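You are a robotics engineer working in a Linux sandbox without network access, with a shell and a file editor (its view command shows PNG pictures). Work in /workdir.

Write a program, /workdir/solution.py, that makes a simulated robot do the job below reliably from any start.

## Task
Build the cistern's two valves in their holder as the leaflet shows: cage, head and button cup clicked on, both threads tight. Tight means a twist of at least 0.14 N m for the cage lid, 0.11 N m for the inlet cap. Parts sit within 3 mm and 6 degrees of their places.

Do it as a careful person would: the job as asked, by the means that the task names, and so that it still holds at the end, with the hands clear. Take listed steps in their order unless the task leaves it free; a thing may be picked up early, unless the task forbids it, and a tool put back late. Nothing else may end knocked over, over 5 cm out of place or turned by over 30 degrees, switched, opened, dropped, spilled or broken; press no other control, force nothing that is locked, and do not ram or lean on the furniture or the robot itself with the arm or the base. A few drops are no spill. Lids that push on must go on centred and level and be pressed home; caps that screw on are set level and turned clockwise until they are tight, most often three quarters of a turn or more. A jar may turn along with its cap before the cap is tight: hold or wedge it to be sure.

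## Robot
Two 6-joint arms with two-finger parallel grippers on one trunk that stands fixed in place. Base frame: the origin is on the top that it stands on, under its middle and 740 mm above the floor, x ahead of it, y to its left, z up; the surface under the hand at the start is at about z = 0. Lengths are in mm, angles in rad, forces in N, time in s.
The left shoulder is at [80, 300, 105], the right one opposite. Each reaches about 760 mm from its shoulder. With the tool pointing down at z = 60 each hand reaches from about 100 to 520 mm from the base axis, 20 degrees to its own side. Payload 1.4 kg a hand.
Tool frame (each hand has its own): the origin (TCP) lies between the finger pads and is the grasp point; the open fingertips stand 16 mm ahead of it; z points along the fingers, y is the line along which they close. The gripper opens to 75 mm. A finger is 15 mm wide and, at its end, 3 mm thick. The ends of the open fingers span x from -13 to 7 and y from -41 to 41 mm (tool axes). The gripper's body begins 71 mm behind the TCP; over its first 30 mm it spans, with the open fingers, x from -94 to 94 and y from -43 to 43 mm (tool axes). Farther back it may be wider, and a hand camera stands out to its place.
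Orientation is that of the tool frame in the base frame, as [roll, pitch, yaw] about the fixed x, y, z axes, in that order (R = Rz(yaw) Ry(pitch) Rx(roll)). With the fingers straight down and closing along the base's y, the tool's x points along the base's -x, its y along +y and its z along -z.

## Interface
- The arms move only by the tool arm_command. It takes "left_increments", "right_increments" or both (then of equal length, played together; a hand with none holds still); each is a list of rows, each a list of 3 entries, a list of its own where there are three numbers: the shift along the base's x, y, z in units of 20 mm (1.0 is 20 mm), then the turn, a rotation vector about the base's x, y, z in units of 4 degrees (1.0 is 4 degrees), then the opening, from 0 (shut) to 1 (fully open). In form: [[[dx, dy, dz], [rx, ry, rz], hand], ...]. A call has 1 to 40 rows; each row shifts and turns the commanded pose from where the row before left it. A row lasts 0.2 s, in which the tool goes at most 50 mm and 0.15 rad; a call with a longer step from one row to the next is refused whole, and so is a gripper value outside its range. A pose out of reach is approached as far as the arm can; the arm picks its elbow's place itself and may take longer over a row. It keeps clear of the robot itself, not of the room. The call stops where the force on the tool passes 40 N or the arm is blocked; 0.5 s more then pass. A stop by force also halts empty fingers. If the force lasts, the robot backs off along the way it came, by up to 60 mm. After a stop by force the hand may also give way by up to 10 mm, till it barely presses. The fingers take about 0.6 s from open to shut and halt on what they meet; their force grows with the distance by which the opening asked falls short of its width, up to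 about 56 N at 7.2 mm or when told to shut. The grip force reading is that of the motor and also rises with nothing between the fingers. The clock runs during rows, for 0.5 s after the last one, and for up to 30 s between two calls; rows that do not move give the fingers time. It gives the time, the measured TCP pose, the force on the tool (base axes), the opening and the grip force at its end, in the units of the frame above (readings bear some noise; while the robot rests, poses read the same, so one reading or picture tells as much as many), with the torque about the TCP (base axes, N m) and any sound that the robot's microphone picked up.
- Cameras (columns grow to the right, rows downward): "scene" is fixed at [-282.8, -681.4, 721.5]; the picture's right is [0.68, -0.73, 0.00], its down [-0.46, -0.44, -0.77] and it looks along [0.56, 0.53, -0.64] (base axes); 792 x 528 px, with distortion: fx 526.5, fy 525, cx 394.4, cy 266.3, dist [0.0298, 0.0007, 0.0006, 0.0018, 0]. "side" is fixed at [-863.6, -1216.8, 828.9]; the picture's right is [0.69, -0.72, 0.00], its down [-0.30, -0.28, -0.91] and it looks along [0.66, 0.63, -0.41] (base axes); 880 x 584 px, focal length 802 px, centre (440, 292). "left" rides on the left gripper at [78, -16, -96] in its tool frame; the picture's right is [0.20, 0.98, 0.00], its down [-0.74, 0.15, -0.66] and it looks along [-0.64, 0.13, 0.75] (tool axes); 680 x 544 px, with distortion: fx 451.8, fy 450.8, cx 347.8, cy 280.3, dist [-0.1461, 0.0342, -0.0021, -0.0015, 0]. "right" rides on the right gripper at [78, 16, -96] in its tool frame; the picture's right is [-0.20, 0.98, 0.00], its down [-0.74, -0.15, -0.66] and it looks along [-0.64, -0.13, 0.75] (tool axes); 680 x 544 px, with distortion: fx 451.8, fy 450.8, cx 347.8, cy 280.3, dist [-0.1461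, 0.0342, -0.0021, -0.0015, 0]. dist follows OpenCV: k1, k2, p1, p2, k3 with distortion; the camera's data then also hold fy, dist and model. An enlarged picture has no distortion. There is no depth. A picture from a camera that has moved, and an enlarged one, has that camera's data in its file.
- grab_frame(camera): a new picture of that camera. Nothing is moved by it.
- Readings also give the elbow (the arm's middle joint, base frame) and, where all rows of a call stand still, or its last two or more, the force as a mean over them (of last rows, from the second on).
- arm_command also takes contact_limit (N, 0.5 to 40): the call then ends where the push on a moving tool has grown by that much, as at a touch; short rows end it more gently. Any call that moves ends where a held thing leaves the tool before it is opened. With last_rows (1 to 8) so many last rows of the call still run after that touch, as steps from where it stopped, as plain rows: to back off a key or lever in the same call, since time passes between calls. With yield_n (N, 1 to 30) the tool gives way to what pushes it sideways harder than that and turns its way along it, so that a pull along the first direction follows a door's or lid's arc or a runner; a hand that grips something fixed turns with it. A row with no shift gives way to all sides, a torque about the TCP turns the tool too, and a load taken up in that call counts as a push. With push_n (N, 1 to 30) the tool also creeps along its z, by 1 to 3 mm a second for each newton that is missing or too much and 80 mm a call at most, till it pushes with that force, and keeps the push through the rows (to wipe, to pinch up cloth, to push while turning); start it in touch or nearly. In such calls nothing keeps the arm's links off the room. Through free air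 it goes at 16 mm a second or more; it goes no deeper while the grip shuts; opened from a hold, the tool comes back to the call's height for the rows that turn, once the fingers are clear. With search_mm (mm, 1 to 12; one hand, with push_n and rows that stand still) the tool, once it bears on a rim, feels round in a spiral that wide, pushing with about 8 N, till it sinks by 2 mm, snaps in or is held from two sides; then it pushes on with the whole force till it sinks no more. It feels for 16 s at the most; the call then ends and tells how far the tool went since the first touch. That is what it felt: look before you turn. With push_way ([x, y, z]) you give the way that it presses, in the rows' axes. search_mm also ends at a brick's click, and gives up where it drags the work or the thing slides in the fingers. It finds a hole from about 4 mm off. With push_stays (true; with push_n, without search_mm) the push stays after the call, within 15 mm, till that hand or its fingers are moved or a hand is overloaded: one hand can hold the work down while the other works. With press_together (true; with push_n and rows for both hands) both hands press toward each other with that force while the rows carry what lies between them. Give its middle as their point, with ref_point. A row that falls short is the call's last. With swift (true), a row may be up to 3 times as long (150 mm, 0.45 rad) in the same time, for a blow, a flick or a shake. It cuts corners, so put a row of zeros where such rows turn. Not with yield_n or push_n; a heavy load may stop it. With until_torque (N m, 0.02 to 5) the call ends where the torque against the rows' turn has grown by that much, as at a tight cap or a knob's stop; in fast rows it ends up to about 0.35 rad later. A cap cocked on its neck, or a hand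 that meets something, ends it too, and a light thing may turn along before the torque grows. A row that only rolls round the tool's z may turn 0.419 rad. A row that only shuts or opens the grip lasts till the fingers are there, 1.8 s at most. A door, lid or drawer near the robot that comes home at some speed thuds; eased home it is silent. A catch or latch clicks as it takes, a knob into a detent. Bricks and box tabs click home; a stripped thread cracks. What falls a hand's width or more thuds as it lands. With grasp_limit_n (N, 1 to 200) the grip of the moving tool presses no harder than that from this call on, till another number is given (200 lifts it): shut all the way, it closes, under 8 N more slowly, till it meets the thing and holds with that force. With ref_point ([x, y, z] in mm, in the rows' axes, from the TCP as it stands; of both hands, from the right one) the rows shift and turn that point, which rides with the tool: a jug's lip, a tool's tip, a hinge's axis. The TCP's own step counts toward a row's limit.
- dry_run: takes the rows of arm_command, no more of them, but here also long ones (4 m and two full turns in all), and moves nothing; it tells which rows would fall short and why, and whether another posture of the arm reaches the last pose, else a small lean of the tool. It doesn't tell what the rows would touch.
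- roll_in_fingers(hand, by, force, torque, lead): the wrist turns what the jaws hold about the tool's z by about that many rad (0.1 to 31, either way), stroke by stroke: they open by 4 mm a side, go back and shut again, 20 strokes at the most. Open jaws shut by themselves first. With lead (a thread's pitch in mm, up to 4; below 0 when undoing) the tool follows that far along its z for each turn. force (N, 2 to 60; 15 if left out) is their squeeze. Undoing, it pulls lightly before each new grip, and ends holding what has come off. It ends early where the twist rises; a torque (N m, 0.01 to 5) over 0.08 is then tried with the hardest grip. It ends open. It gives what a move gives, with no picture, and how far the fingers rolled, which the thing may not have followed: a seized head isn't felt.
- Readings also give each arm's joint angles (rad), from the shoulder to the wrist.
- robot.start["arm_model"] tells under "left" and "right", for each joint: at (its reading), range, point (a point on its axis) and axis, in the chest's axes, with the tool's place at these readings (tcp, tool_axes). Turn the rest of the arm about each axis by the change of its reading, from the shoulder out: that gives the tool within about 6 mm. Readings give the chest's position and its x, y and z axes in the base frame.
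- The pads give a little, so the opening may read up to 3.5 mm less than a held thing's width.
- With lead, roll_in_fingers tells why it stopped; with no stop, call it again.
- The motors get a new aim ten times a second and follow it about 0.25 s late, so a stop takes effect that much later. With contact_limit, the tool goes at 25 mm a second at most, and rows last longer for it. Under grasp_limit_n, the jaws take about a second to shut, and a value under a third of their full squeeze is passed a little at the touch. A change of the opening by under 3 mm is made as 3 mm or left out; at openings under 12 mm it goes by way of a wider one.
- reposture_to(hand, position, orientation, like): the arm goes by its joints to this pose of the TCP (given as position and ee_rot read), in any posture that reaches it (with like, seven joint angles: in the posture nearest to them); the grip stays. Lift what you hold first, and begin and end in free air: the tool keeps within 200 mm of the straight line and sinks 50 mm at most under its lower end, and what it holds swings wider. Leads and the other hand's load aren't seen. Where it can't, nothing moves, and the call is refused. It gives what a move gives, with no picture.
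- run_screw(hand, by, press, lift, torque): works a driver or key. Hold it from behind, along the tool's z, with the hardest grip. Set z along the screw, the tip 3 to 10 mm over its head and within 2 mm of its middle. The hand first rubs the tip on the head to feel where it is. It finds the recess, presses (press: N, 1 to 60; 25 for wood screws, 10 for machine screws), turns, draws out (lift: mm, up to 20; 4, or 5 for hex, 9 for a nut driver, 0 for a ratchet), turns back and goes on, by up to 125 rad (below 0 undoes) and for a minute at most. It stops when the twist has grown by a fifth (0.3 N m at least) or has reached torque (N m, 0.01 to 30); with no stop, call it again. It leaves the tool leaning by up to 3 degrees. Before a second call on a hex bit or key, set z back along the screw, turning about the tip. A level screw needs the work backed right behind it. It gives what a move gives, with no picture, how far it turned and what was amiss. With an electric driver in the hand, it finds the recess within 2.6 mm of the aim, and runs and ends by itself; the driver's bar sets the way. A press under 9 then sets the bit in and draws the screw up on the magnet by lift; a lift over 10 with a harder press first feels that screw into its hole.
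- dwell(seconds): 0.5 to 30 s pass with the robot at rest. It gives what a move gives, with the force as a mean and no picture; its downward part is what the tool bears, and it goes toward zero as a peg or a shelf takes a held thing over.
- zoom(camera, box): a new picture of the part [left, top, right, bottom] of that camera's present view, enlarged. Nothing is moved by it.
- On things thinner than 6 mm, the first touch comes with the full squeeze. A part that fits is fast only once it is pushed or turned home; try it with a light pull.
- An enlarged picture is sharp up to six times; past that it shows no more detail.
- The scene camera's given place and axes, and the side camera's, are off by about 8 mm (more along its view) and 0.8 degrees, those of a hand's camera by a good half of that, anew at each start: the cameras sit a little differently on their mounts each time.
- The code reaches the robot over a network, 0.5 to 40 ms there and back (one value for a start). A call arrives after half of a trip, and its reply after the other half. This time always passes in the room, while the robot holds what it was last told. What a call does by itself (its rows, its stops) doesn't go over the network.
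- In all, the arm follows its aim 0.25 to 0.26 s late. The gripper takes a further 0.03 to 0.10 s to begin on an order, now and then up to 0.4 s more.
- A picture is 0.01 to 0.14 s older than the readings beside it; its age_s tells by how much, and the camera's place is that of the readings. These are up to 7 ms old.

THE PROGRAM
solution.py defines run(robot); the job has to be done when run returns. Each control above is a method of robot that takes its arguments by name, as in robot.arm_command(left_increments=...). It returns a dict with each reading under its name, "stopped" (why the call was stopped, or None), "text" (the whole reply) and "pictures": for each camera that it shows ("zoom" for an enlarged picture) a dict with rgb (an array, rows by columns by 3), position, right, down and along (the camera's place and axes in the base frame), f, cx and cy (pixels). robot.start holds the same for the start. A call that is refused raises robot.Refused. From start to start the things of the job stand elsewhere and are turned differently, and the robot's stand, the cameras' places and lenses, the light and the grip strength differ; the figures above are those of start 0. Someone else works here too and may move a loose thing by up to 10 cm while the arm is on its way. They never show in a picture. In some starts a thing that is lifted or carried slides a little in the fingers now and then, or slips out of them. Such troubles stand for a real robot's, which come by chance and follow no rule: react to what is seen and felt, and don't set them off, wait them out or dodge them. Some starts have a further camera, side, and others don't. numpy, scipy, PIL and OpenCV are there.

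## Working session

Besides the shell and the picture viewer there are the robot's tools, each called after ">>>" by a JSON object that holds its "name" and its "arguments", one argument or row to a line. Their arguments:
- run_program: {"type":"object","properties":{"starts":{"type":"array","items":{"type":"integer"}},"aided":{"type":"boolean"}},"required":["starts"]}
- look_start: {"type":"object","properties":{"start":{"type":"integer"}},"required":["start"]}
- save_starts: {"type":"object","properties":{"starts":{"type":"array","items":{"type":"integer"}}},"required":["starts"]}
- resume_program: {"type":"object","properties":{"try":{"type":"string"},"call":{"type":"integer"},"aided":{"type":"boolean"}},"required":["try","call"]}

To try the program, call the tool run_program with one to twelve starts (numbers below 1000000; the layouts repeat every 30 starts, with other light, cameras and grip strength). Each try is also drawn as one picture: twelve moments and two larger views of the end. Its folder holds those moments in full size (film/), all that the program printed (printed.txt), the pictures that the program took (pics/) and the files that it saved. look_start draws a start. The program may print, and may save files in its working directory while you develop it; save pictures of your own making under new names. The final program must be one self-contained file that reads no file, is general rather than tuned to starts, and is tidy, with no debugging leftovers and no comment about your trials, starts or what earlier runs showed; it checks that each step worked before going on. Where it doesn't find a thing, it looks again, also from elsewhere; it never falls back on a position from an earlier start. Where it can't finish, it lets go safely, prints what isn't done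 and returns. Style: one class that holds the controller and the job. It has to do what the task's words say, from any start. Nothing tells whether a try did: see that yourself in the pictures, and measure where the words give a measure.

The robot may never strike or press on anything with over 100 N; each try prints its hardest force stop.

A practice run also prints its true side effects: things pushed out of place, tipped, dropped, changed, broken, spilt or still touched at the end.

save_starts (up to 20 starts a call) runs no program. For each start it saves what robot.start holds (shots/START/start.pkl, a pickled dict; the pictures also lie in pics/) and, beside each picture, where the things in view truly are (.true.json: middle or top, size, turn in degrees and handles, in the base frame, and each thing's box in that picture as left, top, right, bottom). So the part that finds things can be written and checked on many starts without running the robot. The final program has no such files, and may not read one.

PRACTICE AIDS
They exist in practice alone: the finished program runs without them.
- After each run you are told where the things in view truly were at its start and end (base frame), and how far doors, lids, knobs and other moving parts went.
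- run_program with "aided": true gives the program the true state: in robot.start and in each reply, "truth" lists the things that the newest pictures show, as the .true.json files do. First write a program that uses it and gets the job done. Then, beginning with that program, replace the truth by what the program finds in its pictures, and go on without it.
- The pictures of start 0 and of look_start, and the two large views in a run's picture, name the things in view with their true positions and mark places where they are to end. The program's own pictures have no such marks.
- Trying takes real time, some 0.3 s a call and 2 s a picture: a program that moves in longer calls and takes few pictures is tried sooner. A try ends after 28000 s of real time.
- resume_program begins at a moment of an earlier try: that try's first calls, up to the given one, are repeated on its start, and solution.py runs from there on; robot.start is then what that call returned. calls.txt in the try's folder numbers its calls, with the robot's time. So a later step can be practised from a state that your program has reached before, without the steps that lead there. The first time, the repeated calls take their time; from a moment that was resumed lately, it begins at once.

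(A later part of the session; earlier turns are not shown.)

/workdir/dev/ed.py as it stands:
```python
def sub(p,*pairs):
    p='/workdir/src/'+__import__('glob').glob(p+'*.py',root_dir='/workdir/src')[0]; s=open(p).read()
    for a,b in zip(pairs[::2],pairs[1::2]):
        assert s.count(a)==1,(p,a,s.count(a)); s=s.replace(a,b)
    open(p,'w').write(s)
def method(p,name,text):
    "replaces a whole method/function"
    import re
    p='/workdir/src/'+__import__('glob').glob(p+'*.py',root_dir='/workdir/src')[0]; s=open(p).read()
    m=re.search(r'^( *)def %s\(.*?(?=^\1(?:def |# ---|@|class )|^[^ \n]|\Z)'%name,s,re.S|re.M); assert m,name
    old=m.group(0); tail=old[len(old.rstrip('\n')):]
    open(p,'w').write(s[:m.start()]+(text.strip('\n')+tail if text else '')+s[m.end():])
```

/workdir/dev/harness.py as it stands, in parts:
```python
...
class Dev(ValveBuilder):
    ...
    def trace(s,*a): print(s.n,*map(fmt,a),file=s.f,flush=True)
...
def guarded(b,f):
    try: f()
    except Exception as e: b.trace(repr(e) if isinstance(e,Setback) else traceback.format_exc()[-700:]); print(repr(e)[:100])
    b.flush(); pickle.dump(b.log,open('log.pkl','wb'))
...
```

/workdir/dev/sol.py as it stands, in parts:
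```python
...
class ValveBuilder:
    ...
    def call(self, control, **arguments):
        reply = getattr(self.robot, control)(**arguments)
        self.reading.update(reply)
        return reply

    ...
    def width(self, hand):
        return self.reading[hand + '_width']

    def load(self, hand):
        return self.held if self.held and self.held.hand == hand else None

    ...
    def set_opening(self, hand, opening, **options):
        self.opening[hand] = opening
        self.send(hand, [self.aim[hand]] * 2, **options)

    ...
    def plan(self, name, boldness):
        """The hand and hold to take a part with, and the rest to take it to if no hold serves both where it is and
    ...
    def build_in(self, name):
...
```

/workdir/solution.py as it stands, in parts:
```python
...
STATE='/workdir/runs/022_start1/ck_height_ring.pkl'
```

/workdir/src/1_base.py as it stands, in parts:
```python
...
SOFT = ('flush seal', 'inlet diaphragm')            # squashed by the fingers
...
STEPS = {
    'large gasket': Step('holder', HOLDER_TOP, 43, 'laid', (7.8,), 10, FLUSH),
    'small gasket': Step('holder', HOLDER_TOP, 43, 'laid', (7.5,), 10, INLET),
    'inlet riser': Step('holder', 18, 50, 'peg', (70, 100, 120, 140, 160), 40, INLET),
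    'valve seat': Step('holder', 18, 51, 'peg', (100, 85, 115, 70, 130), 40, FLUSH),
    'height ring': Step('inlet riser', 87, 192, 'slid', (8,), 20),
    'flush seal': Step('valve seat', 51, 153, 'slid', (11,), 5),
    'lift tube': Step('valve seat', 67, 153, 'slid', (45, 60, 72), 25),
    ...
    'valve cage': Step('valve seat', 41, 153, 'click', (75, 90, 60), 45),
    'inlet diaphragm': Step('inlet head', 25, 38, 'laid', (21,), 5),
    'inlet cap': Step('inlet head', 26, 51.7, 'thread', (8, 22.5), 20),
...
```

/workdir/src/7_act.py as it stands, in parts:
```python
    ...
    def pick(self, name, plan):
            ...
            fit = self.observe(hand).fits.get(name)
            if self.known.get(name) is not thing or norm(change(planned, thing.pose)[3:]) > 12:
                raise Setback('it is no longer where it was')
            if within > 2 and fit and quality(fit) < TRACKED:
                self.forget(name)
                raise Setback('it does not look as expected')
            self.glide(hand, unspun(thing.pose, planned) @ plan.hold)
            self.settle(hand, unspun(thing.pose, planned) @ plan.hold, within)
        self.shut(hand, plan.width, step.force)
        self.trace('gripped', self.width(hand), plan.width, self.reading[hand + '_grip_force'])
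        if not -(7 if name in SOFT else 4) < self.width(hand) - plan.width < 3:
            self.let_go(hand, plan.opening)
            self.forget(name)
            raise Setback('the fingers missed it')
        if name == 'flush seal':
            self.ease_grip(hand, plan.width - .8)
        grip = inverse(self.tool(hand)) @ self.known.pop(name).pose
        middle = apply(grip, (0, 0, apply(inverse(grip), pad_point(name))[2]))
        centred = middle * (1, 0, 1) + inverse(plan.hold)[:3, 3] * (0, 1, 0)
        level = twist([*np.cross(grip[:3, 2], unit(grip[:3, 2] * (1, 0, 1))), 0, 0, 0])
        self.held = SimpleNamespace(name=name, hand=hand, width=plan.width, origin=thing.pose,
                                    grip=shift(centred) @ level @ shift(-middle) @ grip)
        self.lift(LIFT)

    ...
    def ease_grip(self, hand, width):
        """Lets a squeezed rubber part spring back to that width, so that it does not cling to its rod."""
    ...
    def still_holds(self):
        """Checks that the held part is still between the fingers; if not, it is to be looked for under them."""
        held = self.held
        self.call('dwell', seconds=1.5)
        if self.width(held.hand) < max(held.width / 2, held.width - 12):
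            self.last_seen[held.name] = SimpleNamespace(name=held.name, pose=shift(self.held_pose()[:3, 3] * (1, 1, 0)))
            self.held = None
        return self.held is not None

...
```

```bash
cd /workdir/dev; cat harness.py; cat e_job.py e_res.py res.sh ed.py build.py; cat lg.py mv.py ov.py replay.py t20.py
```

```text
import pickle, time, os, sys, traceback
np.set_printoptions(precision=2, suppress=True, linewidth=220)
def fmt(x):
    if isinstance(x,SimpleNamespace) and hasattr(x,'hold'):
        return 'cost %.1f %s h%.0f t%.0f open %.0f rest %s'%(x.cost,x.hand,(x.hold@shift(1,0,10))[2,3],np.degrees(np.arctan2(-x.hold[2,0],-x.hold[2,2])),x.opening,None if x.rest is None else (x.rest[:2,3].round(),x.rest[:3,2].round(1)))
    if isinstance(x,(float,np.floating)): return '%.2f'%x
    if isinstance(x,np.ndarray) and x.shape==(6,): return 'deg%s mm%s'%(np.degrees(x[:3]).round(1),x[3:].round(1))
    if isinstance(x,np.ndarray): return str(x.round(1))
    return str(x)
class Dev(ValveBuilder):
    def __init__(s,robot,state=None):
        s.n=0; s.log=[]; s.f=open('out.txt','w'); os.makedirs('v',exist_ok=True); s.t0=time.process_time(); s.pending=[]
        if state:
            s.__dict__.update(pickle.load(open(state,'rb'))); s.robot=SimpleNamespace(start={**robot.start,'pictures':s.pics0},**{k:getattr(robot,k) for k in('arm_command','grab_frame','zoom','dwell','dry_run')})
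        else: super().__init__(robot); s.pics0={h:robot.start['pictures'][h] for h in HANDS}
    def checkpoint(s,tag):
        s.flush(); pickle.dump({k:v for k,v in s.__dict__.items() if k not in('robot','f','log','t0','pending','reading')}|{'reading':{k:v for k,v in s.reading.items() if k!='pictures'}},open('ck_%s.pkl'%tag.replace(' ','_'),'wb')); s.trace('CHECKPOINT',tag,'t%.0f c%.0f'%(s.reading['t'],time.process_time()-s.t0))
        pickle.dump(s.log,open('log.pkl','wb'))
    def trace(s,*a): print(s.n,*map(fmt,a),file=s.f,flush=True)
    def call(s,control,**k):
        if control=='arm_command': s.flush()
        if len(s.log)>BUDGET: raise KeyError('budget')
        r=super().call(control,**k); s.n+=1
        s.log.append(dict(n=s.n,control=control,args=k,aim={h:s.aim[h].copy() for h in HANDS},lead={h:s.lead[h].copy() for h in HANDS},where=[f.name for f in traceback.extract_stack()[-6:-1]],r={a:b for a,b in r.items() if a not in('pictures','truth')}))
        extra=[l for l in r['text'].split('\n') if not l.startswith(('t:','left_','right_','chest','right joints','left joints'))]
        if control=='arm_command' and extra: s.trace('TEXT',' | '.join(extra)[:300])
        return r
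    def take_view(s,hand,around=None):
        s.dump(); v=super().take_view(hand,around); v.n=s.n; v.tag=hand[0]+('z' if around is not None else ''); s.pending.append(v); return v
    def flush(s):
        for v in s.pending:
            im=np.uint8(np.clip(v.image,0,255)); txt=[]
            for n,f in getattr(v,'fits',{}).items():
                if not f: continue
                q=quality(f); col=(255,0,255) if q>=TRACKED else (255,255,0)
                for x,y in f.uv[::2]: cv2.circle(im,(int(x*16),int(y*16)),10,col,-1,cv2.LINE_AA,4)
                cv2.putText(im,'%s %.2f'%(n.split()[-1],q),tuple(np.int32(f.uv.mean(0))),0,.6,col,2); txt.append('%s %.2f'%(n,q))
            cv2.imwrite('v/%04d%s.jpg'%(v.n,v.tag),im[:,:,::-1],[1,85])
        s.pending=[]
    def dump(s):
        os.makedirs('st',exist_ok=True); pickle.dump({k:v for k,v in s.__dict__.items() if k not in('robot','f','log','t0','pending','reading','viewpoints','glimpses','pics0')}|{'reading':{k:v for k,v in s.reading.items() if k!='pictures'}},open('st/%d.pkl'%s.n,'wb'))
    def measure_held(s,watch=None):
        g=s.held.grip; t=super().measure_held(watch); n=s.held.name
        qs=['%s %.2f'%(v.tag,quality(v.fits[n]) if v.fits.get(n) else -1) for v in s.pending[-2:]]
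        d=change(g,s.held.grip); o=change(np.eye(4),inverse(s.place_of(n))@t.pose@turn('z',-np.arctan2(*(inverse(s.place_of(n))@t.pose)[[1,0],0])))
        s.trace(' held',*qs,'dg %.1fd %.1f'%(np.degrees(norm(d[:3])),norm(d[3:])),'off %.1fd %.1f %.1f %.1f'%(np.degrees(norm(o[:2])),*o[3:]) if watch is not None else '')
        return t
    def forget(s,name): s.trace('forget',name); super().forget(name)
    def report(s):
        s.trace('known','; '.join('%s %d %.2f %s'%(n.split()[-1],t.hits,t.quality,apply(t.pose,shape(n).middle).round().astype(int)) for n,t in s.known.items()),'MISSING',s.missing(),'leaflet',s.leaflet and (s.leaflet.place[:2,3],np.degrees(s.leaflet.place[1,0]).round()))
def guarded(b,f):
    try: f()
    except Exception as e: b.trace(repr(e) if isinstance(e,Setback) else traceback.format_exc()[-700:]); print(repr(e)[:100])
    b.flush(); pickle.dump(b.log,open('log.pkl','wb'))
MAXSET=2; BUDGET=600
def run(robot):
    b=Dev(robot)
    def job():
        b.leave_start(); b.survey(b.missing(),26); b.report(); b.checkpoint('survey')
        for name in list(STEPS)[:N]:
            b.build_in(name); b.checkpoint(name)
    guarded(b,job)
N=13
def run(robot):
    b=Dev(robot,STATE)
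    def job():
        for name in list(STEPS)[:N]:
            if name not in b.built: b.build_in(name); b.checkpoint(name)
    guarded(b,job)
N=13
#!/bin/bash
# res.sh RUN TAG [tail]: build for resuming at that checkpoint
cd /workdir/dev; d=$(ls -d /workdir/runs/$1* | head -1); python build.py ${3:-e_res.py}; echo "STATE='$d/ck_$2.pkl'" >> /workdir/solution.py; grep "CHECKPOINT ${2//_/ }" $d/out.txt; basename $d
def sub(p,*pairs):
    p='/workdir/src/'+__import__('glob').glob(p+'*.py',root_dir='/workdir/src')[0]; s=open(p).read()
    for a,b in zip(pairs[::2],pairs[1::2]):
        assert s.count(a)==1,(p,a,s.count(a)); s=s.replace(a,b)
    open(p,'w').write(s)
def method(p,name,text):
    "replaces a whole method/function"
    import re
    p='/workdir/src/'+__import__('glob').glob(p+'*.py',root_dir='/workdir/src')[0]; s=open(p).read()
    m=re.search(r'^( *)def %s\(.*?(?=^\1(?:def |# ---|@|class )|^[^ \n]|\Z)'%name,s,re.S|re.M); assert m,name
    old=m.group(0); tail=old[len(old.rstrip('\n')):]
    open(p,'w').write(s[:m.start()]+(text.strip('\n')+tail if text else '')+s[m.end():])
import glob,sys
src=''.join(open(f).read() for f in sorted(glob.glob('/workdir/src/[0-9]*.py')))
open('/workdir/dev/sol.py','w').write(src)
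if len(sys.argv)>1: src+='\n\n'+open('/workdir/dev/harness.py').read()+'\n'+open(sys.argv[1]).read()
open('/workdir/solution.py','w').write(src)
import sys,pickle,glob
from sol import *
np.set_printoptions(precision=1,suppress=True,linewidth=200)
run=glob.glob(f'/workdir/runs/{sys.argv[1]}*')[0]; a,b=int(sys.argv[2]),int(sys.argv[3])
for l in pickle.load(open(run+'/log.pkl','rb')):
    if a<=l['n']<=b:
        r=l['r']; k=l['args']
        if l['control']!='arm_command': print(l['n'],l['control'],k.get('camera')); continue
        h='left' if 'left_increments' in k else 'right'; rows=k[h+'_increments']
        aim=forward(h,l['aim'][h]); p=np.array(r[h+'_position'])
        print(l['n'],'/'.join(l['where'][-4:-1]),h[0],len(rows),'pos',p,'aim-pos',aim[:3,3]-p,'F',np.array(r[h+'_ft_force']),'w %.1f/%.0f g%.0f'%(r[h+'_width'],rows[-1][2]*75,r[h+'_grip_force']),r['stopped'] or '')
import sys; from mont import *
run=sys.argv[1]; run=glob.glob(f'/workdir/runs/{run}*')[0] if '/' not in run else run
a,b=(int(sys.argv[2]),int(sys.argv[3])) if len(sys.argv)>3 else (0,9999)
fs=[f for f in sorted(glob.glob(run+'/v/*.jpg')) if a<=int(f.split('/')[-1][:4])<=b]
if len(sys.argv)>4: fs=[f for f in fs if f.endswith(tuple(x+'.jpg' for x in sys.argv[4].split(',')))]
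n=len(fs); cols=2 if n<=4 else 3 if n<=9 else 4 if n<=16 else 6 if n<=36 else 8; w=min(680,1640//cols)
mont([cv2.imread(f)[:480,:,::-1] for f in fs],[f.split('/')[-1][:-4] for f in fs],cols,w,w*480//680); print(n)
# ov.py cols size halfmm RUN:n,n ...  final estimates (state after the picture) drawn on picture n, around the held part's foot or a named thing (RUN:n@name)
from replay import *
Rs={}; ims=[]; lab=[]; S=int(sys.argv[2]); half=float(sys.argv[3])
for a in sys.argv[4:]:
    run,ns=a.split(':'); R=Rs.setdefault(run,Replay(run)); sts=sorted(int(f[:-4]) for f in os.listdir(R.dir+'/st'))
    for n in ns.split(','):
        n,_,nm=n.partition('@'); n=int(n); b,v=at(run,n,R); cnt=len(b.shots)
        nx=[k for k in sts if k>=n]; a2=ValveBuilder.__new__(ValveBuilder); a2.__dict__.update(pickle.load(open(R.dir+'/st/%d.pkl'%(nx[0] if nx else n-1),'rb')))
        idx=v.shot.index if v.shot.index is not None else cnt
        if idx<len(a2.shots): v.shot=a2.shots[idx]
        a2.place_view(v)
        things=list(a2.known.values())
        if b.held:
            t=[t for t in a2.things if t.name==b.held.name][-1]; things.append(t)
        if nm: t=[t for t in a2.things if nm in t.name][-1]; p=apply(t.pose,shape(t.name).middle)
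        else: p=apply(things[-1].pose,(0,0,3))
        c=project(v,apply(inverse(v.pose),p)); k=S/(2*half*v.f/norm(p-v.pose[:3,3]))
        im=cv2.warpAffine(v.image,np.float32([[k,0,S/2-k*c[0]],[0,k,S/2-k*c[1]]]),(S,S),flags=cv2.INTER_CUBIC); im=np.uint8(255*np.clip(im/255,0,1)**.7)
        for t in things:
            pts,_,_=outline(t.name,apply(inverse(t.pose),v.pose[:3,3])); pts=apply(t.pose,pts)
            pts=pts[~hidden(v,pts,[o for o in things if o is not t])]
            col=(255,0,0) if b.held and t is things[-1] else (0,0,255) if t.name=='holder' else (0,255,0)
            for x,y in (project(v,apply(inverse(v.pose),pts))-c)*k+S/2:
                if 0<x<S and 0<y<S: cv2.circle(im,(int(x*16),int(y*16)),16,col,-1,cv2.LINE_AA,4)
        ims.append(im); lab.append(run[-1]+':'+str(n))
mont(ims,lab,int(sys.argv[1]),S)
import json, glob, pickle, re, time, sys, os
from sol import *
import sol
from mont import mont
np.set_printoptions(precision=2,suppress=True,linewidth=200)
def pic(f):
    p=json.load(open(f[:-3]+'json')); p['rgb']=cv2.imread(f)[:,:,::-1].copy(); return p
def rundir(run): return glob.glob(f'/workdir/runs/{run}*')[0]
class Replay:
    def __init__(s,run):
        s.dir=rundir(run); s.log=pickle.load(open(s.dir+'/log.pkl','rb'))
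        s.start={**s.log[0]['r'],'pictures':{h:pic(f'{s.dir}/pics/000_{h}.png') for h in HANDS if os.path.exists(f'{s.dir}/pics/000_{h}.png')}}
        s.shots=[l for l in s.log if l['control'] in('grab_frame','zoom')]; s.byn={l['n']:l for l in s.log}
        fs=sorted([f for f in glob.glob(s.dir+'/pics/*.png') if '/000_' not in f],key=lambda f:int(f.split('/')[-1].split('_')[0]))
        for l,f in zip(s.shots[::-1],fs[::-1]): l['file']=f
    def reply(s,l):
        k='zoom' if l['control']=='zoom' else l['args']['camera']
        return {**l['r'],'pictures':{k:pic(l['file'])}}
    def grab_frame(s,camera,box=None): return s.reply(s.cur)
    zoom=grab_frame
def show(v,name,f,size=300,scale=None):
    c=f.uv.mean(0); half=max(np.ptp(f.uv,axis=0).max()*.62,25); k=size/2/half
    M=np.float32([[k,0,size/2-k*c[0]],[0,k,size/2-k*c[1]]]); im=np.uint8(np.clip(cv2.warpAffine(v.image,M,(size,size),flags=cv2.INTER_CUBIC),0,255))
    for x,y in (f.uv-c)*k+size/2: cv2.circle(im,(int(x*16),int(y*16)),12,(255,0,255),-1,cv2.LINE_AA,4)
    cv2.putText(im,'%s q%.2f r%.2f c%.2f'%(name.split()[-1],quality(f),f.rim,f.creases),(2,size-22),0,.45,(255,255,0)); cv2.putText(im,'f%.2f s%.2f fr%.2f sh%.2f st%.1f'%(f.filled,f.spilled,f.free,f.share,f.strain),(2,size-6),0,.45,(255,255,0))
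    return im
def load(run,tag):
    b=ValveBuilder.__new__(ValveBuilder); b.__dict__.update(pickle.load(open(rundir(run)+f'/ck_{tag}.pkl','rb'))); b.robot=Replay(run); return b
def view_of(b,n):
    l=b.robot.cur=b.robot.byn[n]; h=l['args']['camera']; b.reading.update(l['r']); b.watching[h]=None; b.play={k:np.zeros(6) for k in HANDS}
    if l['control']=='zoom': b.zoom_box=lambda *a:None
    return b.take_view(h,None if l['control']=='grab_frame' else 0)
def at(run,n,R=None):
    "the state just before picture call n, and that view"
    b=ValveBuilder.__new__(ValveBuilder); b.__dict__.update(pickle.load(open(rundir(run)+f'/st/{n-1}.pkl','rb'))); b.robot=R or Replay(run); b.glimpses=[]
    if not hasattr(b,'tables'): b.tables={h:[np.array(TABLE_HUE)] for h in HANDS}
    l=b.robot.cur=b.robot.byn[n]; b.zoom_box=lambda *a:None
    return b,b.take_view(l['args']['camera'],None if l['control']=='grab_frame' else 0)
from replay import *
# replay measure_held with the current code from the state before picture n
def again(run,n,R):
    b=ValveBuilder.__new__(ValveBuilder); b.__dict__.update(pickle.load(open(rundir(run)+f'/st/{n-1}.pkl','rb'))); b.glimpses=[]; b.zoom_box=lambda *a:None; k=[n]
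    class Rb:
        start=R.start
        def grab_frame(s,camera,box=None): k[0]+=1; return R.reply(R.byn[k[0]-1])
        zoom=grab_frame
    b.robot=Rb(); b.trace=lambda *a:None
    return b
if __name__=='__main__':
  for run in ('021_start0','021_start1','021_start4'):
    R=Replay(run); grip=None; out=[]
    for l in R.shots:
        if l['control']=='zoom' and 'measure_held' in l['where'] and l['n']<220:
            b=again(run,l['n']-1,R)
            if b.held.name!='inlet riser': continue
            if grip is not None: b.held.grip=grip
            t=b.measure_held(0); grip=b.held.grip; d=inverse(b.place_of(t.name))@t.pose
            out.append('%d: %.1f (%.1f %.1f %.1f)'%(l['n'],np.degrees(wrap(np.arctan2(d[1,0],d[0,0]),np.pi/2)),*d[:3,3]))
    print(run,' | '.join(out))
```

View /workdir/start0/pics/000_scene.png

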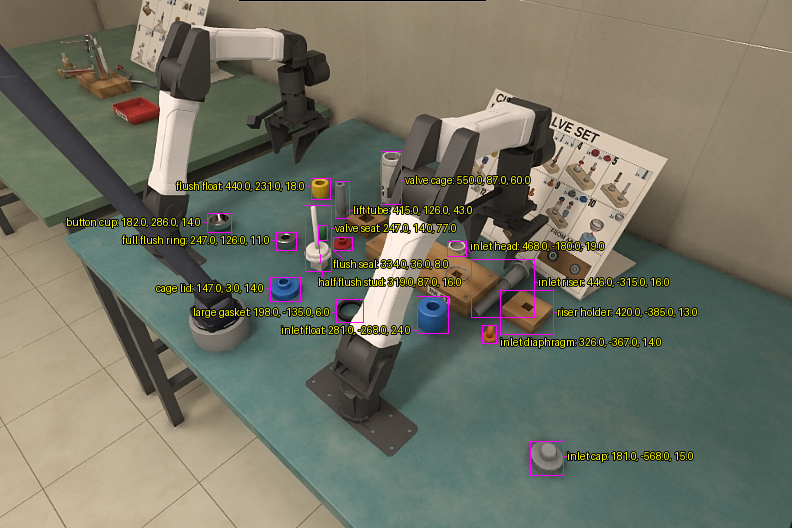

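```bash
cd /workdir/dev; cat > t30.py <<'EOF'
import pickle,glob
from sol import *
for run in sorted(glob.glob('/workdir/runs/02[123]_*')):
    try: log=pickle.load(open(run+'/log.pkl','rb'))
    except: continue
    last={}; out=[]
    for l in log:
        if l['control']!='arm_command': continue
        k=l['args']; h='left' if 'left_increments' in k else 'right'; a=k[h+'_increments'][-1][2]*75; w=l['r'][h+'_width']
        if h in last and abs(last[h][0]-a)>.01 and a>0: out.append('%s%.1f>%.1f:%+.1f'%(h[0],last[h][1],a,w-a))
        last[h]=(a,w)
    print(run[-10:],' '.join(out[:34]))
EOF
python t30.py; python lg.py 023_start1 80 92 | cut -c1-200
```

```text
021_start0 l75.0>4.0:-0.2 r75.0>4.0:+0.5 r4.5>31.0:-0.5 r7.0>18.0:+0.0 r18.0>32.0:+0.0 r8.5>19.0:+0.5 r19.5>50.4:+0.1 r25.0>43.4:-0.4 r43.0>45.0:+1.0 r20.0>38.0:+0.0 r38.0>45.0:+0.0 r20.0>32.0:+0.0 r32.0>34.2:+0.8 r9.0>21.2:-0.2 r21.0>57.8:-0.3 r32.5>44.8:-0.3 r44.5>42.6:-1.1 r13.2>42.6:-0.4
021_start1 r75.0>4.0:+0.0 l75.0>4.0:+0.2 r4.0>31.0:+0.1 r7.1>18.0:+0.3 r18.3>32.0:+0.1 r8.2>19.0:+0.1 r19.1>45.0:+0.1 r19.9>38.0:+0.0 r38.0>45.0:-0.1
021_start3 r75.0>4.0:+0.0 l75.0>4.0:+0.2 r4.0>31.0:+0.0 r6.8>18.0:-0.2 r17.8>31.0:-0.2 r6.4>18.0:+0.3 r18.3>32.0:+0.3 r8.1>19.0:+0.1 r19.1>4.0:+0.4
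021_start4 l75.0>4.0:-0.1 r75.0>4.0:-0.1 l3.9>31.0:-0.1 l6.9>18.0:+0.0 l18.0>32.0:-1.1 l7.5>19.0:-0.4 l18.6>39.4:+0.2 l39.6>4.0:+0.8 l4.8>45.0:-0.3 l19.8>38.0:-0.2 l37.8>4.0:+0.2 r3.9>50.4:-0.3
022_start0 l75.0>4.0:-0.2 r75.0>4.0:+0.0 r4.0>31.0:+0.0 r7.2>18.0:+0.2 r18.2>32.0:+0.2 r8.0>19.0:+0.0 r19.0>4.0:+0.0 r4.0>50.2:+0.3 r25.0>43.2:-0.2 r43.0>50.2:-0.2 r24.8>37.2:-0.4 r36.8>34.2:-0.4 r9.0>21.2:-0.2 r21.0>57.8:+0.2 r32.5>44.8:-0.3 r44.5>42.6:-1.1 r41.5>24.6:-0.1 r0.0>4.0:+0.0
022_start1 r75.0>4.0:+0.0 l75.0>4.0:+0.2 r4.0>31.0:+0.1 r6.7>18.0:-0.2 r17.8>32.0:-0.3 r8.0>19.0:-0.1 r18.9>34.0:-0.2 r19.7>32.0:-0.3 r31.7>34.2:+0.7 r8.8>21.2:-0.2 r21.0>57.8:+0.2 r32.8>44.8:-0.1 r44.7>42.6:-0.8 r41.8>24.6:-0.9
022_start3 r75.0>4.0:+0.0 l75.0>4.0:+0.2 r4.0>31.0:+0.0 r6.6>18.0:-0.4 r17.6>32.0:-0.3 r7.7>19.0:-0.3 r18.7>50.2:-0.5 r24.6>37.2:+0.4
022_start4 l75.0>4.0:-0.1 r75.0>4.0:-0.1 l3.9>31.0:-0.1 l30.9>4.0:-0.1 l3.9>31.0:-0.1 l6.9>18.0:+0.0 l18.0>32.0:-0.2 l7.5>19.0:-0.4 l18.6>32.0:-0.5 l0.0>4.0:-0.1
023_start1 r41.8>25.6:+0.2 r15.3>18.1:+0.4 r15.5>17.6:+0.9 r15.5>17.1:-1.6 r15.5>18.7:-0.0 r18.7>29.6:+0.0 r29.6>4.0:+0.0 r4.0>42.6:+0.4 r43.0>25.6:-0.4 r15.5>18.1:+0.6 r15.5>17.5:+1.2 r15.5>16.8:-1.3 r15.5>18.5:+0.2 r18.7>29.6:+0.0 r29.6>4.0:+1.2 r5.2>42.6:-0.2 r42.4>25.6:-0.4 r25.2>42.6:-0.6
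```

```bash
cd /workdir/dev; export OMP_NUM_THREADS=1; python - <<'EOF'
from ed import *
sub('1',"'slid', (11,), 5)","'slid', (11,), 11)","'laid', (21,), 5)","'laid', (21,), 8)")
method('7','ease_grip','')
method('7','shut','''
    def shut(self, hand, name, width):
        """Closes the fingers on a part and tells whether it is between them. The seal is then let spring back
        almost all the way, since it clings to its rod while it is squeezed."""
        self.set_opening(hand, 0, grasp_limit_n=STEPS[name].force)
        self.trace('gripped', self.width(hand), width, self.reading[hand + '_grip_force'])
        held = -(8 if name in SOFT else 4) < self.width(hand) - width < 3
        if held and name == 'flush seal':
            self.set_opening(hand, width - 1.1)
            self.trace('  eased', self.width(hand), self.reading[hand + '_grip_force'])
        return held
''')
sub('7',"""        self.shut(hand, plan.width, step.force)
        self.trace('gripped', self.width(hand), plan.width, self.reading[hand + '_grip_force'])
        if not -(7 if name in SOFT else 4) < self.width(hand) - plan.width < 3:
""","""        if not self.shut(hand, name, plan.width):
""","""        if name == 'flush seal':
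            self.ease_grip(hand, plan.width - .8)
""","","""        self.call('dwell', seconds=1.5)
        if self.width(held.hand) < max(held.width / 2, held.width - 12):
""","""        self.call('dwell', seconds=1)
        if not self.shut(held.hand, held.name, held.width):
""")
EOF
sed -n 1,50p ../src/7_act.py | grep -n "def \|shut"; bash res.sh 022_start1 height_ring
```

```text
4:    def pick(self, name, plan):
21:        if not self.shut(hand, name, plan.width):
33:    def shut(self, hand, name, width):
44:    def lift(self, height):
221 CHECKPOINT height ring t275 c22
022_start1
```

>>> {"name": "resume_program", "arguments": {
  "try": "022_start1",
  "call": 221
}}

```text
start 1: the program ran to its end; ended at 383 s after 95 calls; force stops 0; side effects: none; picture: runs/024_start1/film.png
truly, at the start (base frame, mm): large gasket middle [439.0, -8.0, 6.0], turned -25.0 degrees; valve seat middle [575.0, -87.0, 77.0], turned 14.0 degrees; flush seal middle [185.0, -280.0, 8.0], turned 12.0 degrees; lift tube middle [160.0, 65.0, 43.0], turned 37.0 degrees; flush float middle [233.0, -199.0, 18.0], turned 161.0 degrees; full flush ring middle [486.0, -188.0, 11.0], turned -62.0 degrees; half flush stud middle [74.0, -108.0, 16.0], turned 153.0 degrees; small gasket middle [216.0, -353.0, 5.0], turned 52.0 degrees; inlet riser middle [475.0, -504.0, 16.0], turned -174.0 degrees; height ring middle [242.0, -640.0, 7.0], turned -179.0 degrees; inlet float middle [286.0, -279.0, 24.0], turned 101.0 degrees; inlet diaphragm middle [467.0, -756.0, 14.0], turned 159.0 degrees; valve cage middle [204.0, -94.0, 28.0], turned 176.0 degrees; cage lid middle [431.0, 186.0, 14.0], turned 175.0 degrees; button cup middle [327.0, -44.0, 14.0], turned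 -118.0 degrees; inlet head middle [331.0, -564.0, 19.0], turned -142.0 degrees
truly, at the end (base frame, mm): large gasket middle [390.0, -256.0, 46.0], turned -82.0 degrees; valve seat middle [390.0, -255.0, 95.0], turned 1.0 degrees; flush seal middle [189.0, -280.0, 8.0], turned 19.0 degrees; lift tube middle [160.0, 65.0, 43.0], turned 37.0 degrees; flush float middle [233.0, -199.0, 18.0], turned 161.0 degrees; full flush ring middle [486.0, -188.0, 11.0], turned -62.0 degrees; half flush stud middle [74.0, -108.0, 16.0], turned 153.0 degrees; small gasket middle [389.0, -390.0, 46.0], turned 35.0 degrees; inlet riser middle [389.0, -390.0, 115.0], turned 3.0 degrees; height ring middle [389.0, -391.0, 113.0], turned -172.0 degrees; inlet float middle [286.0, -279.0, 24.0], turned 101.0 degrees; inlet diaphragm middle [467.0, -756.0, 14.0], turned 159.0 degrees; valve cage middle [204.0, -94.0, 28.0], turned 176.0 degrees; cage lid middle [431.0, 186.0, 14.0], turned 175.0 degrees; button cup middle [327.0, -44.0, 14.0], turned -118.0 degrees; inlet head middle [331.0, -564.0, 19.0], turned -142.0 degrees
Setback('flush seal')
```

```bash
cd /workdir; cut -c1-220 runs/024_start1/out.txt | grep -v lower | tail -60; cd dev; python lg.py 024_start1 220 245 | cut -c1-180
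```

```text
221 plan flush seal cost 4.2 right h11 t25 open 43 rest None
227 gripped 15.30 18.60 14.50
228   eased 18.50 0.00
230  held r 0.06 dg 0.0d 0.0 
233  held r 0.12 lz 0.11 dg 0.0d 0.0 off 0.2d -1.6 -2.5 126.1
238  held r 0.13 lz 0.13 dg 0.0d 0.0 off 0.1d 0.2 -0.7 105.6
245 down 27.06 30.00
249 check 0.17 0.18
249 SETBACK flush seal it is not on its place
253 plan flush seal cost 4.3 right h11 t25 open 43 rest None
260 gripped 15.30 18.60 11.90
261   eased 18.50 0.00
263  held r 0.07 dg 0.0d 0.0 
266  held r 0.12 lz 0.12 dg 0.0d 0.0 off 0.2d -0.4 0.3 126.2
270  held r 0.14 lz 0.13 dg 0.0d 0.0 off 0.2d 0.2 -0.3 106.5
277 down 28.81 30.00
281 check 0.17 0.19
281 SETBACK flush seal it is not on its place
285 plan flush seal cost 4.1 right h11 t25 open 43 rest None
292 gripped 15.50 18.60 12.00
293   eased 18.50 0.00
295  held r 0.08 dg 0.0d 0.0 
298  held r 0.14 lz 0.13 dg 0.0d 0.0 off 0.3d -1.4 0.6 125.5
305  held r 0.14 lz 0.12 dg 0.0d 0.0 off 0.1d 0.0 -0.7 106.5
312 down 30.13 30.00
316 check 0.19 0.18
316 SETBACK flush seal it is not on its place
316 Setback('flush seal')
222 build_in/pick/travel r 14 pos [ 187.4 -306.4   73.8] aim-pos [-1.7  2.  -1.3] F [ 0.8 -0.7  0.9] w 41.8/43 g0 
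223 grab_frame right
224 build_in/pick/glide r 5 pos [ 184.3 -280.3   22.7] aim-pos [-0.4  1.1 -0.1] F [ 1.5 -1.6  1.2] w 41.8/43 g0 
225 grab_frame right
226 build_in/pick/glide r 1 pos [ 184.7 -280.2   22.1] aim-pos [0.2 0.5 0.8] F [-0.6 -0.4  0.1] w 41.8/43 g0 
227 pick/shut/set_opening r 2 pos [ 185.2 -280.6   23.3] aim-pos [-0.3  0.9 -0.4] F [0.4 0.1 1. ] w 15.3/0 g14 
228 pick/shut/set_opening r 2 pos [ 185.2 -280.6   23.3] aim-pos [-0.3  0.9 -0.4] F [-0.3 -0.7  1.1] w 18.5/18 g0 
229 pick/lift/glide r 4 pos [ 186.1 -281.    69.1] aim-pos [0.2 0.7 0.2] F [-1.1 -0.3 -1. ] w 18.5/18 g0 
230 grab_frame right
231 insert/bring_over/travel r 19 pos [ 386.4 -256.9  216.9] aim-pos [2.5 2.2 1.1] F [-0.5 -0.3 -1. ] w 18.5/18 g0 
232 grab_frame right
233 zoom left
234 line_up/carry_to/glide r 2 pos [ 387.4 -256.   196.1] aim-pos [0.5 2.2 0.8] F [1.8 1.1 1.1] w 18.5/18 g0 
235 line_up/carry_to/settle r 1 pos [ 387.8 -255.6  196. ] aim-pos [0.8 2.4 1.7] F [-1.6 -0.1 -1.1] w 18.5/18 g0 
236 line_up/carry_to/settle r 1 pos [ 388.  -254.8  196.3] aim-pos [0.4 2.3 1.7] F [-0.8 -1.4 -1.1] w 18.5/18 g0 
237 grab_frame right
238 zoom left
239 lower/carry_to/glide r 1 pos [ 387.7 -254.5  190.4] aim-pos [0.3 1.5 1.5] F [ 1.8 -0.6  2. ] w 18.5/18 g0 
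240 lower/carry_to/glide r 1 pos [ 387.6 -255.5  185.2] aim-pos [0.4 2.4 0.9] F [ 3.5 -0.6  2.9] w 18.5/18 g0 
241 lower/carry_to/glide r 3 pos [ 388.6 -253.8  169.4] aim-pos [-0.7  1.1  1.6] F [2.  0.  1.6] w 18.5/18 g0 
242 lower/carry_to/glide r 3 pos [ 388.5 -254.   154.4] aim-pos [-0.5  0.6  0.8] F [ 1.4 -0.5  1.6] w 18.5/18 g0 
243 lower/carry_to/glide r 3 pos [ 388.6 -254.2  139. ] aim-pos [-0.7  0.8  1.1] F [0.1 0.1 0.1] w 18.5/18 g0 
244 lower/carry_to/glide r 3 pos [ 388.1 -253.2  123.7] aim-pos [-0.2 -0.1  0.4] F [-0.1 -0.3 -0.4] w 18.5/18 g0 
245 lower/carry_to/glide r 2 pos [ 388.2 -254.1  117.8] aim-pos [-0.3  0.5  1. ] F [2.2 0.8 0.2] w 18.5/18 g0 
```

```bash
cd /workdir/dev; export OMP_NUM_THREADS=1; python - <<'EOF'
from ed import *
method('7','shut','''
    def shut(self, hand, name, width):
        """Closes the fingers on a part. The seal is barely squeezed, or it would cling to its rod."""
        self.set_opening(hand, width - 1.2 if name == 'flush seal' else 0, grasp_limit_n=STEPS[name].force)
        self.trace('gripped', self.width(hand), width, self.reading[hand + '_grip_force'])

    def grips(self, hand, name, width):
        """Is a part of that width between the fingers?"""
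        return -(5 if name in SOFT else 4) < self.width(hand) - width < 3 and self.reading[hand + '_grip_force'] > .6
''')
sub('7',"""        if not self.shut(hand, name, plan.width):
""","""        self.shut(hand, name, plan.width)
        if not self.grips(hand, name, plan.width):
""","""        if not self.shut(held.hand, held.name, held.width):
""","""        if not self.grips(held.hand, held.name, held.width):
""")
EOF
bash res.sh 022_start1 height_ring
```

```text
221 CHECKPOINT height ring t275 c22
022_start1
```

>>> {"name": "resume_program", "arguments": {
  "try": "022_start1",
  "call": 221
}}

```text
start 1: the program ran to its end; ended at 345 s after 50 calls; force stops 0; side effects: none; picture: runs/025_start1/film.png
truly, at the start (base frame, mm): large gasket middle [439.0, -8.0, 6.0], turned -25.0 degrees; valve seat middle [575.0, -87.0, 77.0], turned 14.0 degrees; flush seal middle [185.0, -280.0, 8.0], turned 12.0 degrees; lift tube middle [160.0, 65.0, 43.0], turned 37.0 degrees; flush float middle [233.0, -199.0, 18.0], turned 161.0 degrees; full flush ring middle [486.0, -188.0, 11.0], turned -62.0 degrees; half flush stud middle [74.0, -108.0, 16.0], turned 153.0 degrees; small gasket middle [216.0, -353.0, 5.0], turned 52.0 degrees; inlet riser middle [475.0, -504.0, 16.0], turned -174.0 degrees; height ring middle [242.0, -640.0, 7.0], turned -179.0 degrees; inlet float middle [286.0, -279.0, 24.0], turned 101.0 degrees; inlet diaphragm middle [467.0, -756.0, 14.0], turned 159.0 degrees; valve cage middle [204.0, -94.0, 28.0], turned 176.0 degrees; cage lid middle [431.0, 186.0, 14.0], turned 175.0 degrees; button cup middle [327.0, -44.0, 14.0], turned -118.0 degrees; inlet head middle [331.0, -564.0, 19.0], turned -142.0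 degrees
truly, at the end (base frame, mm): large gasket middle [390.0, -256.0, 46.0], turned -82.0 degrees; valve seat middle [390.0, -255.0, 95.0], turned 1.0 degrees; flush seal middle [188.0, -280.0, 8.0], turned 13.0 degrees; lift tube middle [160.0, 65.0, 43.0], turned 37.0 degrees; flush float middle [233.0, -199.0, 18.0], turned 161.0 degrees; full flush ring middle [486.0, -188.0, 11.0], turned -62.0 degrees; half flush stud middle [74.0, -108.0, 16.0], turned 153.0 degrees; small gasket middle [389.0, -390.0, 46.0], turned 35.0 degrees; inlet riser middle [389.0, -390.0, 115.0], turned 3.0 degrees; height ring middle [389.0, -391.0, 113.0], turned -172.0 degrees; inlet float middle [286.0, -279.0, 24.0], turned 101.0 degrees; inlet diaphragm middle [467.0, -756.0, 14.0], turned 159.0 degrees; valve cage middle [204.0, -94.0, 28.0], turned 176.0 degrees; button cup middle [327.0, -44.0, 14.0], turned -118.0 degrees; inlet head middle [331.0, -564.0, 19.0], turned -142.0 degrees; inlet cap middle [194.0, -429.0, 15.0], turned -119.0 degrees
Setback('flush seal')
```

```bash
cd /workdir; cut -c1-220 runs/025_start1/out.txt | grep -v lower | tail -40; cd dev; python lg.py 025_start1 220 275 | cut -c1-180 | grep -v grab | head -40
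```

```text
221 plan flush seal cost 4.2 right h11 t25 open 43 rest None
228 gripped 15.50 18.60 1.70
230  held r 0.06 dg 0.0d 0.0 
233  held r 0.13 lz 0.11 dg 0.0d 0.0 off 0.3d -1.7 -2.2 125.8
237  held r 0.14 lz 0.13 dg 0.0d 0.0 off 0.1d -0.1 -0.6 105.9
244 down 28.72 30.00
248 check 0.19 0.18
248 SETBACK flush seal it is not on its place
252 plan flush seal cost 4.4 right h11 t25 open 43 rest None
259 gripped 18.90 18.60 0.10
261 forget flush seal
261 SETBACK flush seal the fingers missed it
263 plan flush seal cost 4.5 right h11 t25 open 43 rest None
269 gripped 18.90 18.60 0.20
271 forget flush seal
271 SETBACK flush seal the fingers missed it
271 Setback('flush seal')
222 build_in/pick/travel r 14 pos [ 187.4 -306.4   73.8] aim-pos [-1.7  2.  -1.3] F [ 0.8 -0.7  0.9] w 41.8/43 g0 
224 build_in/pick/glide r 5 pos [ 185.  -280.6   23.2] aim-pos [-1.1  1.4 -0.6] F [ 1.6 -1.7  1.2] w 41.8/43 g0 
226 build_in/pick/glide r 1 pos [ 185.1 -281.2   23.1] aim-pos [-0.8  1.2  0. ] F [ 0.6  1.2 -1.4] w 41.8/43 g0 
227 build_in/pick/settle r 1 pos [ 184.  -281.    22.7] aim-pos [-0.2  1.7  0.5] F [-2.   2.  -1.8] w 41.8/43 g0 
228 pick/shut/set_opening r 2 pos [ 184.7 -280.7   23.4] aim-pos [-0.9  1.4 -0.2] F [-1.1 -0.5  1.4] w 15.5/17 g2 
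229 pick/lift/glide r 4 pos [ 185.4 -281.    68.9] aim-pos [0.  1.1 0.6] F [ 0.4 -0.8  0. ] w 18.5/17 g0 
231 insert/bring_over/travel r 19 pos [ 386.3 -256.6  216.4] aim-pos [2.5 2.4 1.3] F [-0.9 -0.7 -0.4] w 18.5/17 g0 
233 zoom left
234 line_up/carry_to/glide r 2 pos [ 387.7 -256.   196.3] aim-pos [-0.   2.4  0.2] F [3.1 1.  2.6] w 18.5/17 g0 
235 line_up/carry_to/settle r 1 pos [ 388.1 -254.9  196.2] aim-pos [0.1 1.9 0.4] F [0.8 0.5 0.2] w 18.5/17 g0 
237 zoom left
238 lower/carry_to/glide r 1 pos [ 387.6 -254.9  190.1] aim-pos [0.3 1.9 1.1] F [0.6 0.3 1.2] w 18.5/17 g0 
239 lower/carry_to/glide r 1 pos [ 388.  -254.7  184.6] aim-pos [-0.2  1.7  0.6] F [ 3.7 -0.4  1.2] w 18.5/17 g0 
240 lower/carry_to/glide r 3 pos [ 387.8 -254.2  169.7] aim-pos [-0.   1.1  0.1] F [-1.  -0.7  0.6] w 18.5/17 g0 
241 lower/carry_to/glide r 3 pos [ 388.  -253.5  154.5] aim-pos [-0.2  0.1  0.4] F [ 1.8 -0.1  0.7] w 18.5/17 g0 
242 lower/carry_to/glide r 3 pos [ 388.4 -253.6  140.5] aim-pos [-0.6 -0.1 -0.9] F [3.5 0.6 2.3] w 18.5/17 g0 
243 lower/carry_to/glide r 3 pos [ 387.9 -253.6  125.9] aim-pos [-0.2  0.1 -0.7] F [1.  0.  0.4] w 18.5/17 g0 
244 lower/carry_to/glide r 2 pos [ 388.6 -253.4  119.1] aim-pos [-0.9 -0.1 -1.2] F [-2.8 -0.4  1.2] w 18.5/17 g0 
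245 insert/let_go/set_opening r 2 pos [ 388.6 -253.5  119.1] aim-pos [-0.9 -0.  -1.2] F [ 1.   0.7 -0.1] w 29.4/30 g0 
246 insert/let_go/glide r 5 pos [ 367.  -256.8  168.3] aim-pos [-1.1 -0.1  2.6] F [-1.2 -0.2 -3.5] w 29.4/30 g0 
248 zoom left
249 survey/take_post/travel r 8 pos [ 320.6 -321.7  144.8] aim-pos [-1.1 -0.4 -0.5] F [0.6 1.1 0.2] w 4.0/4 g0 
251 survey/take_post/travel r 14 pos [ 296.6 -275.5  206. ] aim-pos [-0.7 -1.3 -0.1] F [ 0.3 -0.6  0.3] w 4.0/4 g0 
253 build_in/pick/travel r 13 pos [ 186.3 -305.2   72.5] aim-pos [-0.9  1.4  0.2] F [0.6 0.8 0.3] w 43.0/43 g0 
255 build_in/pick/glide r 5 pos [ 183.3 -281.1   23. ] aim-pos [ 0.3  1.8 -0.2] F [ 1.4 -1.5  0.5] w 43.0/43 g0 
257 build_in/pick/glide r 1 pos [ 183.6 -281.1   22.1] aim-pos [1.9 1.3 1.4] F [-0.4 -0.5 -1.6] w 43.0/43 g0 
258 build_in/pick/settle r 1 pos [ 184.3 -280.6   23. ] aim-pos [1.3 1.3 1.3] F [ 0.8 -0.5 -0.1] w 43.0/43 g0 
259 pick/shut/set_opening r 2 pos [ 186.1 -280.3   24. ] aim-pos [-0.5  1.   0.3] F [ 0.2  0.  -0.5] w 18.9/17 g0 
260 pick/let_go/set_opening r 2 pos [ 186.1 -280.3   24. ] aim-pos [-0.5  1.   0.3] F [ 0.  -1.2  0.2] w 43.0/43 g0 
261 pick/let_go/glide r 5 pos [ 187.7 -303.7   74.3] aim-pos [-0.  -0.5  0.5] F [-0.5  0.5 -0.8] w 43.0/43 g0 
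262 survey/take_post/travel r 31 pos [ 273.2 -260.   156. ] aim-pos [0.2 1.6 0.4] F [-0.8  1.3 -1.2] w 4.4/4 g0 
264 build_in/pick/travel r 31 pos [ 186.7 -304.8   73.7] aim-pos [ 0.3  1.  -0.9] F [-0.3 -0.3  0.8] w 43.0/43 g0 
266 build_in/pick/glide r 5 pos [ 185.5 -281.4   23.5] aim-pos [-0.7  1.9 -1.3] F [0.5 0.9 1. ] w 43.0/43 g0 
268 build_in/pick/glide r 1 pos [ 185.9 -281.1   23. ] aim-pos [ 0.7  1.2 -0.1] F [ 1.6 -2.8  1.5] w 43.0/43 g0 
269 pick/shut/set_opening r 2 pos [ 186.9 -281.5   23.3] aim-pos [-0.3  1.6 -0.4] F [ 0.3 -0.1 -0.3] w 18.9/17 g0 
270 pick/let_go/set_opening r 2 pos [ 186.9 -281.6   23.3] aim-pos [-0.3  1.7 -0.4] F [0.2 0.3 0.2] w 43.0/43 g0 
271 pick/let_go/glide r 5 pos [ 189.1 -306.2   73.9] aim-pos [-0.6  0.5 -0.1] F [-0.5  0.8 -0.3] w 43.0/43 g0 
```

```bash
cd /workdir/dev; cat > e_seal.py <<'EOF'
class X(Dev):
    def shut(s,hand,name,width):
        def go(w,rows=1,**k):
            r=s.call('arm_command',**{hand+'_increments':[[[0,0,0],[0,0,0],w/75]]*rows},**k); return '%.1f/%.1f'%(r[hand+'_width'],r[hand+'_grip_force'])
        def dw():
            r=s.call('dwell',seconds=1); return '%.1f/%.1f'%(r[hand+'_width'],r[hand+'_grip_force'])
        for lim in (200,11,2):
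            for a,w in ((22,18.3),(22,17.9),(22,17.5),(22,17),(22,16.3),(30,17.7)):
                s.trace('lim',lim,'from',a,go(a,2,grasp_limit_n=lim),'to',w,go(w),dw(),go(w,4),dw())
        for lim in (1,2,3):
            s.trace('shut',lim,go(22,2,grasp_limit_n=lim),go(0),dw(),go(0,4),dw())
        raise KeyError('done')
def run(robot):
    b=X(robot,STATE)
    guarded(b,lambda:b.build_in('flush seal'))
EOF
bash res.sh 022_start1 height_ring e_seal.py
```

```text
221 CHECKPOINT height ring t275 c22
022_start1
```

>>> {"name": "resume_program", "arguments": {
  "try": "022_start1",
  "call": 221
}}

```text
start 1: the program ran to its end; ended at 422 s after 110 calls; force stops 0; side effects: cv seal is still touched; picture: runs/026_start1/film.png
truly, at the start (base frame, mm): large gasket middle [439.0, -8.0, 6.0], turned -25.0 degrees; valve seat middle [575.0, -87.0, 77.0], turned 14.0 degrees; flush seal middle [185.0, -280.0, 8.0], turned 12.0 degrees; lift tube middle [160.0, 65.0, 43.0], turned 37.0 degrees; flush float middle [233.0, -199.0, 18.0], turned 161.0 degrees; full flush ring middle [486.0, -188.0, 11.0], turned -62.0 degrees; half flush stud middle [74.0, -108.0, 16.0], turned 153.0 degrees; small gasket middle [216.0, -353.0, 5.0], turned 52.0 degrees; inlet riser middle [475.0, -504.0, 16.0], turned -174.0 degrees; height ring middle [242.0, -640.0, 7.0], turned -179.0 degrees; inlet float middle [286.0, -279.0, 24.0], turned 101.0 degrees; inlet diaphragm middle [467.0, -756.0, 14.0], turned 159.0 degrees; valve cage middle [204.0, -94.0, 28.0], turned 176.0 degrees; cage lid middle [431.0, 186.0, 14.0], turned 175.0 degrees; button cup middle [327.0, -44.0, 14.0], turned -118.0 degrees; inlet head middle [331.0, -564.0,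 19.0], turned -142.0 degrees
truly, at the end (base frame, mm): large gasket middle [390.0, -256.0, 46.0], turned -82.0 degrees; valve seat middle [390.0, -255.0, 95.0], turned 1.0 degrees; flush seal middle [187.0, -280.0, 8.0], turned 19.0 degrees; lift tube middle [160.0, 65.0, 43.0], turned 37.0 degrees; flush float middle [233.0, -199.0, 18.0], turned 161.0 degrees; full flush ring middle [486.0, -188.0, 11.0], turned -62.0 degrees; half flush stud middle [74.0, -108.0, 16.0], turned 153.0 degrees; small gasket middle [389.0, -390.0, 46.0], turned 35.0 degrees; inlet riser middle [389.0, -390.0, 115.0], turned 3.0 degrees; height ring middle [389.0, -391.0, 113.0], turned -172.0 degrees; inlet float middle [286.0, -279.0, 24.0], turned 101.0 degrees; inlet diaphragm middle [467.0, -756.0, 14.0], turned 159.0 degrees; valve cage middle [204.0, -94.0, 28.0], turned 176.0 degrees; cage lid middle [431.0, 186.0, 14.0], turned 175.0 degrees; button cup middle [327.0, -44.0, 14.0], turned -118.0 degrees; inlet head middle [331.0, -564.0, 19.0], turned -142.0 degrees
KeyError('done')
```

```bash
cd /workdir; cut -c1-160 runs/026_start1/out.txt | head -40
```

```text
221 plan flush seal cost 4.2 right h11 t25 open 43 rest None
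231 lim 200 from 22 21.8/0.1 to 18.30 18.1/0.1 18.1/0.9 18.1/0.8 18.1/0.1
236 lim 200 from 22 22.1/0.1 to 17.90 18.1/0.2 18.1/0.2 18.1/0.8 18.1/0.6
241 lim 200 from 22 22.1/0.0 to 17.50 17.2/0.6 17.2/0.4 17.2/1.0 17.2/1.0
246 lim 200 from 22 22.3/0.0 to 17 17.2/0.6 17.2/1.0 17.2/0.7 17.2/0.5
251 lim 200 from 22 22.3/0.1 to 16.30 16.4/0.8 16.6/0.6 16.6/0.6 16.6/0.2
256 lim 200 from 30 30.4/0.0 to 17.70 17.6/1.0 17.4/0.4 17.4/0.6 17.4/0.7
261 lim 11 from 22 21.6/0.2 to 18.30 18.7/0.1 18.7/0.0 18.7/0.2 18.7/0.2
266 lim 11 from 22 21.6/0.0 to 17.90 18.7/0.2 18.7/0.1 18.7/0.1 18.7/0.1
271 lim 11 from 22 21.6/0.0 to 17.50 18.7/0.1 18.7/0.0 18.7/0.1 18.7/0.1
276 lim 11 from 22 21.6/0.1 to 17 18.7/0.0 18.7/0.0 18.7/0.0 18.7/0.0
281 lim 11 from 22 21.6/0.0 to 16.30 15.8/0.9 15.8/1.0 15.8/0.9 15.8/0.6
286 lim 11 from 30 29.6/0.0 to 17.70 17.8/0.2 17.8/0.7 17.8/0.5 17.8/1.1
291 lim 2 from 22 21.8/0.1 to 18.30 18.1/0.9 18.1/0.6 18.1/0.5 18.1/0.6
296 lim 2 from 22 22.1/0.1 to 17.90 18.1/0.7 18.1/1.1 18.1/0.4 18.1/0.7
301 lim 2 from 22 22.1/0.1 to 17.50 16.0/0.9 16.0/0.9 16.0/0.6 16.0/1.3
306 lim 2 from 22 21.8/0.1 to 17 16.2/1.0 16.2/0.4 16.2/0.9 16.2/1.1
311 lim 2 from 22 22.1/0.0 to 16.30 16.4/1.6 16.4/1.3 16.4/1.6 16.4/1.1
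316 lim 2 from 30 30.2/0.0 to 17.70 17.6/1.8 17.4/1.2 17.4/1.1 17.4/1.1
321 shut 1 21.4/0.2 15.3/18.2 15.5/4.8 15.5/4.7 15.5/4.6
326 shut 2 21.6/0.2 15.5/5.8 15.5/5.6 15.5/5.6 15.5/5.4
331 shut 3 21.6/0.1 15.5/4.4 15.5/4.6 15.5/4.3 15.5/4.0
331 Traceback (most recent call last):
  File "solution.py", line 1968, in guarded
    try: f()
         ~^^
  File "solution.py", line 1987, in <lambda>
    guarded(b,lambda:b.build_in('flush seal'))
                     ~~~~~~~~~~^^^^^^^^^^^^^^
  File "solution.py", line 1902, in build_in
    self.pick(name, plan)
    ~~~~~~~~~^^^^^^^^^^^^
  File "solution.py", line 1658, in pick
    self.shut(hand, name, plan.width)
    ~~~~~~~~~^^^^^^^^^^^^^^^^^^^^^^^^
  File "solution.py", line 1984, in shut
    raise KeyError('done')
KeyError: 'done'
```

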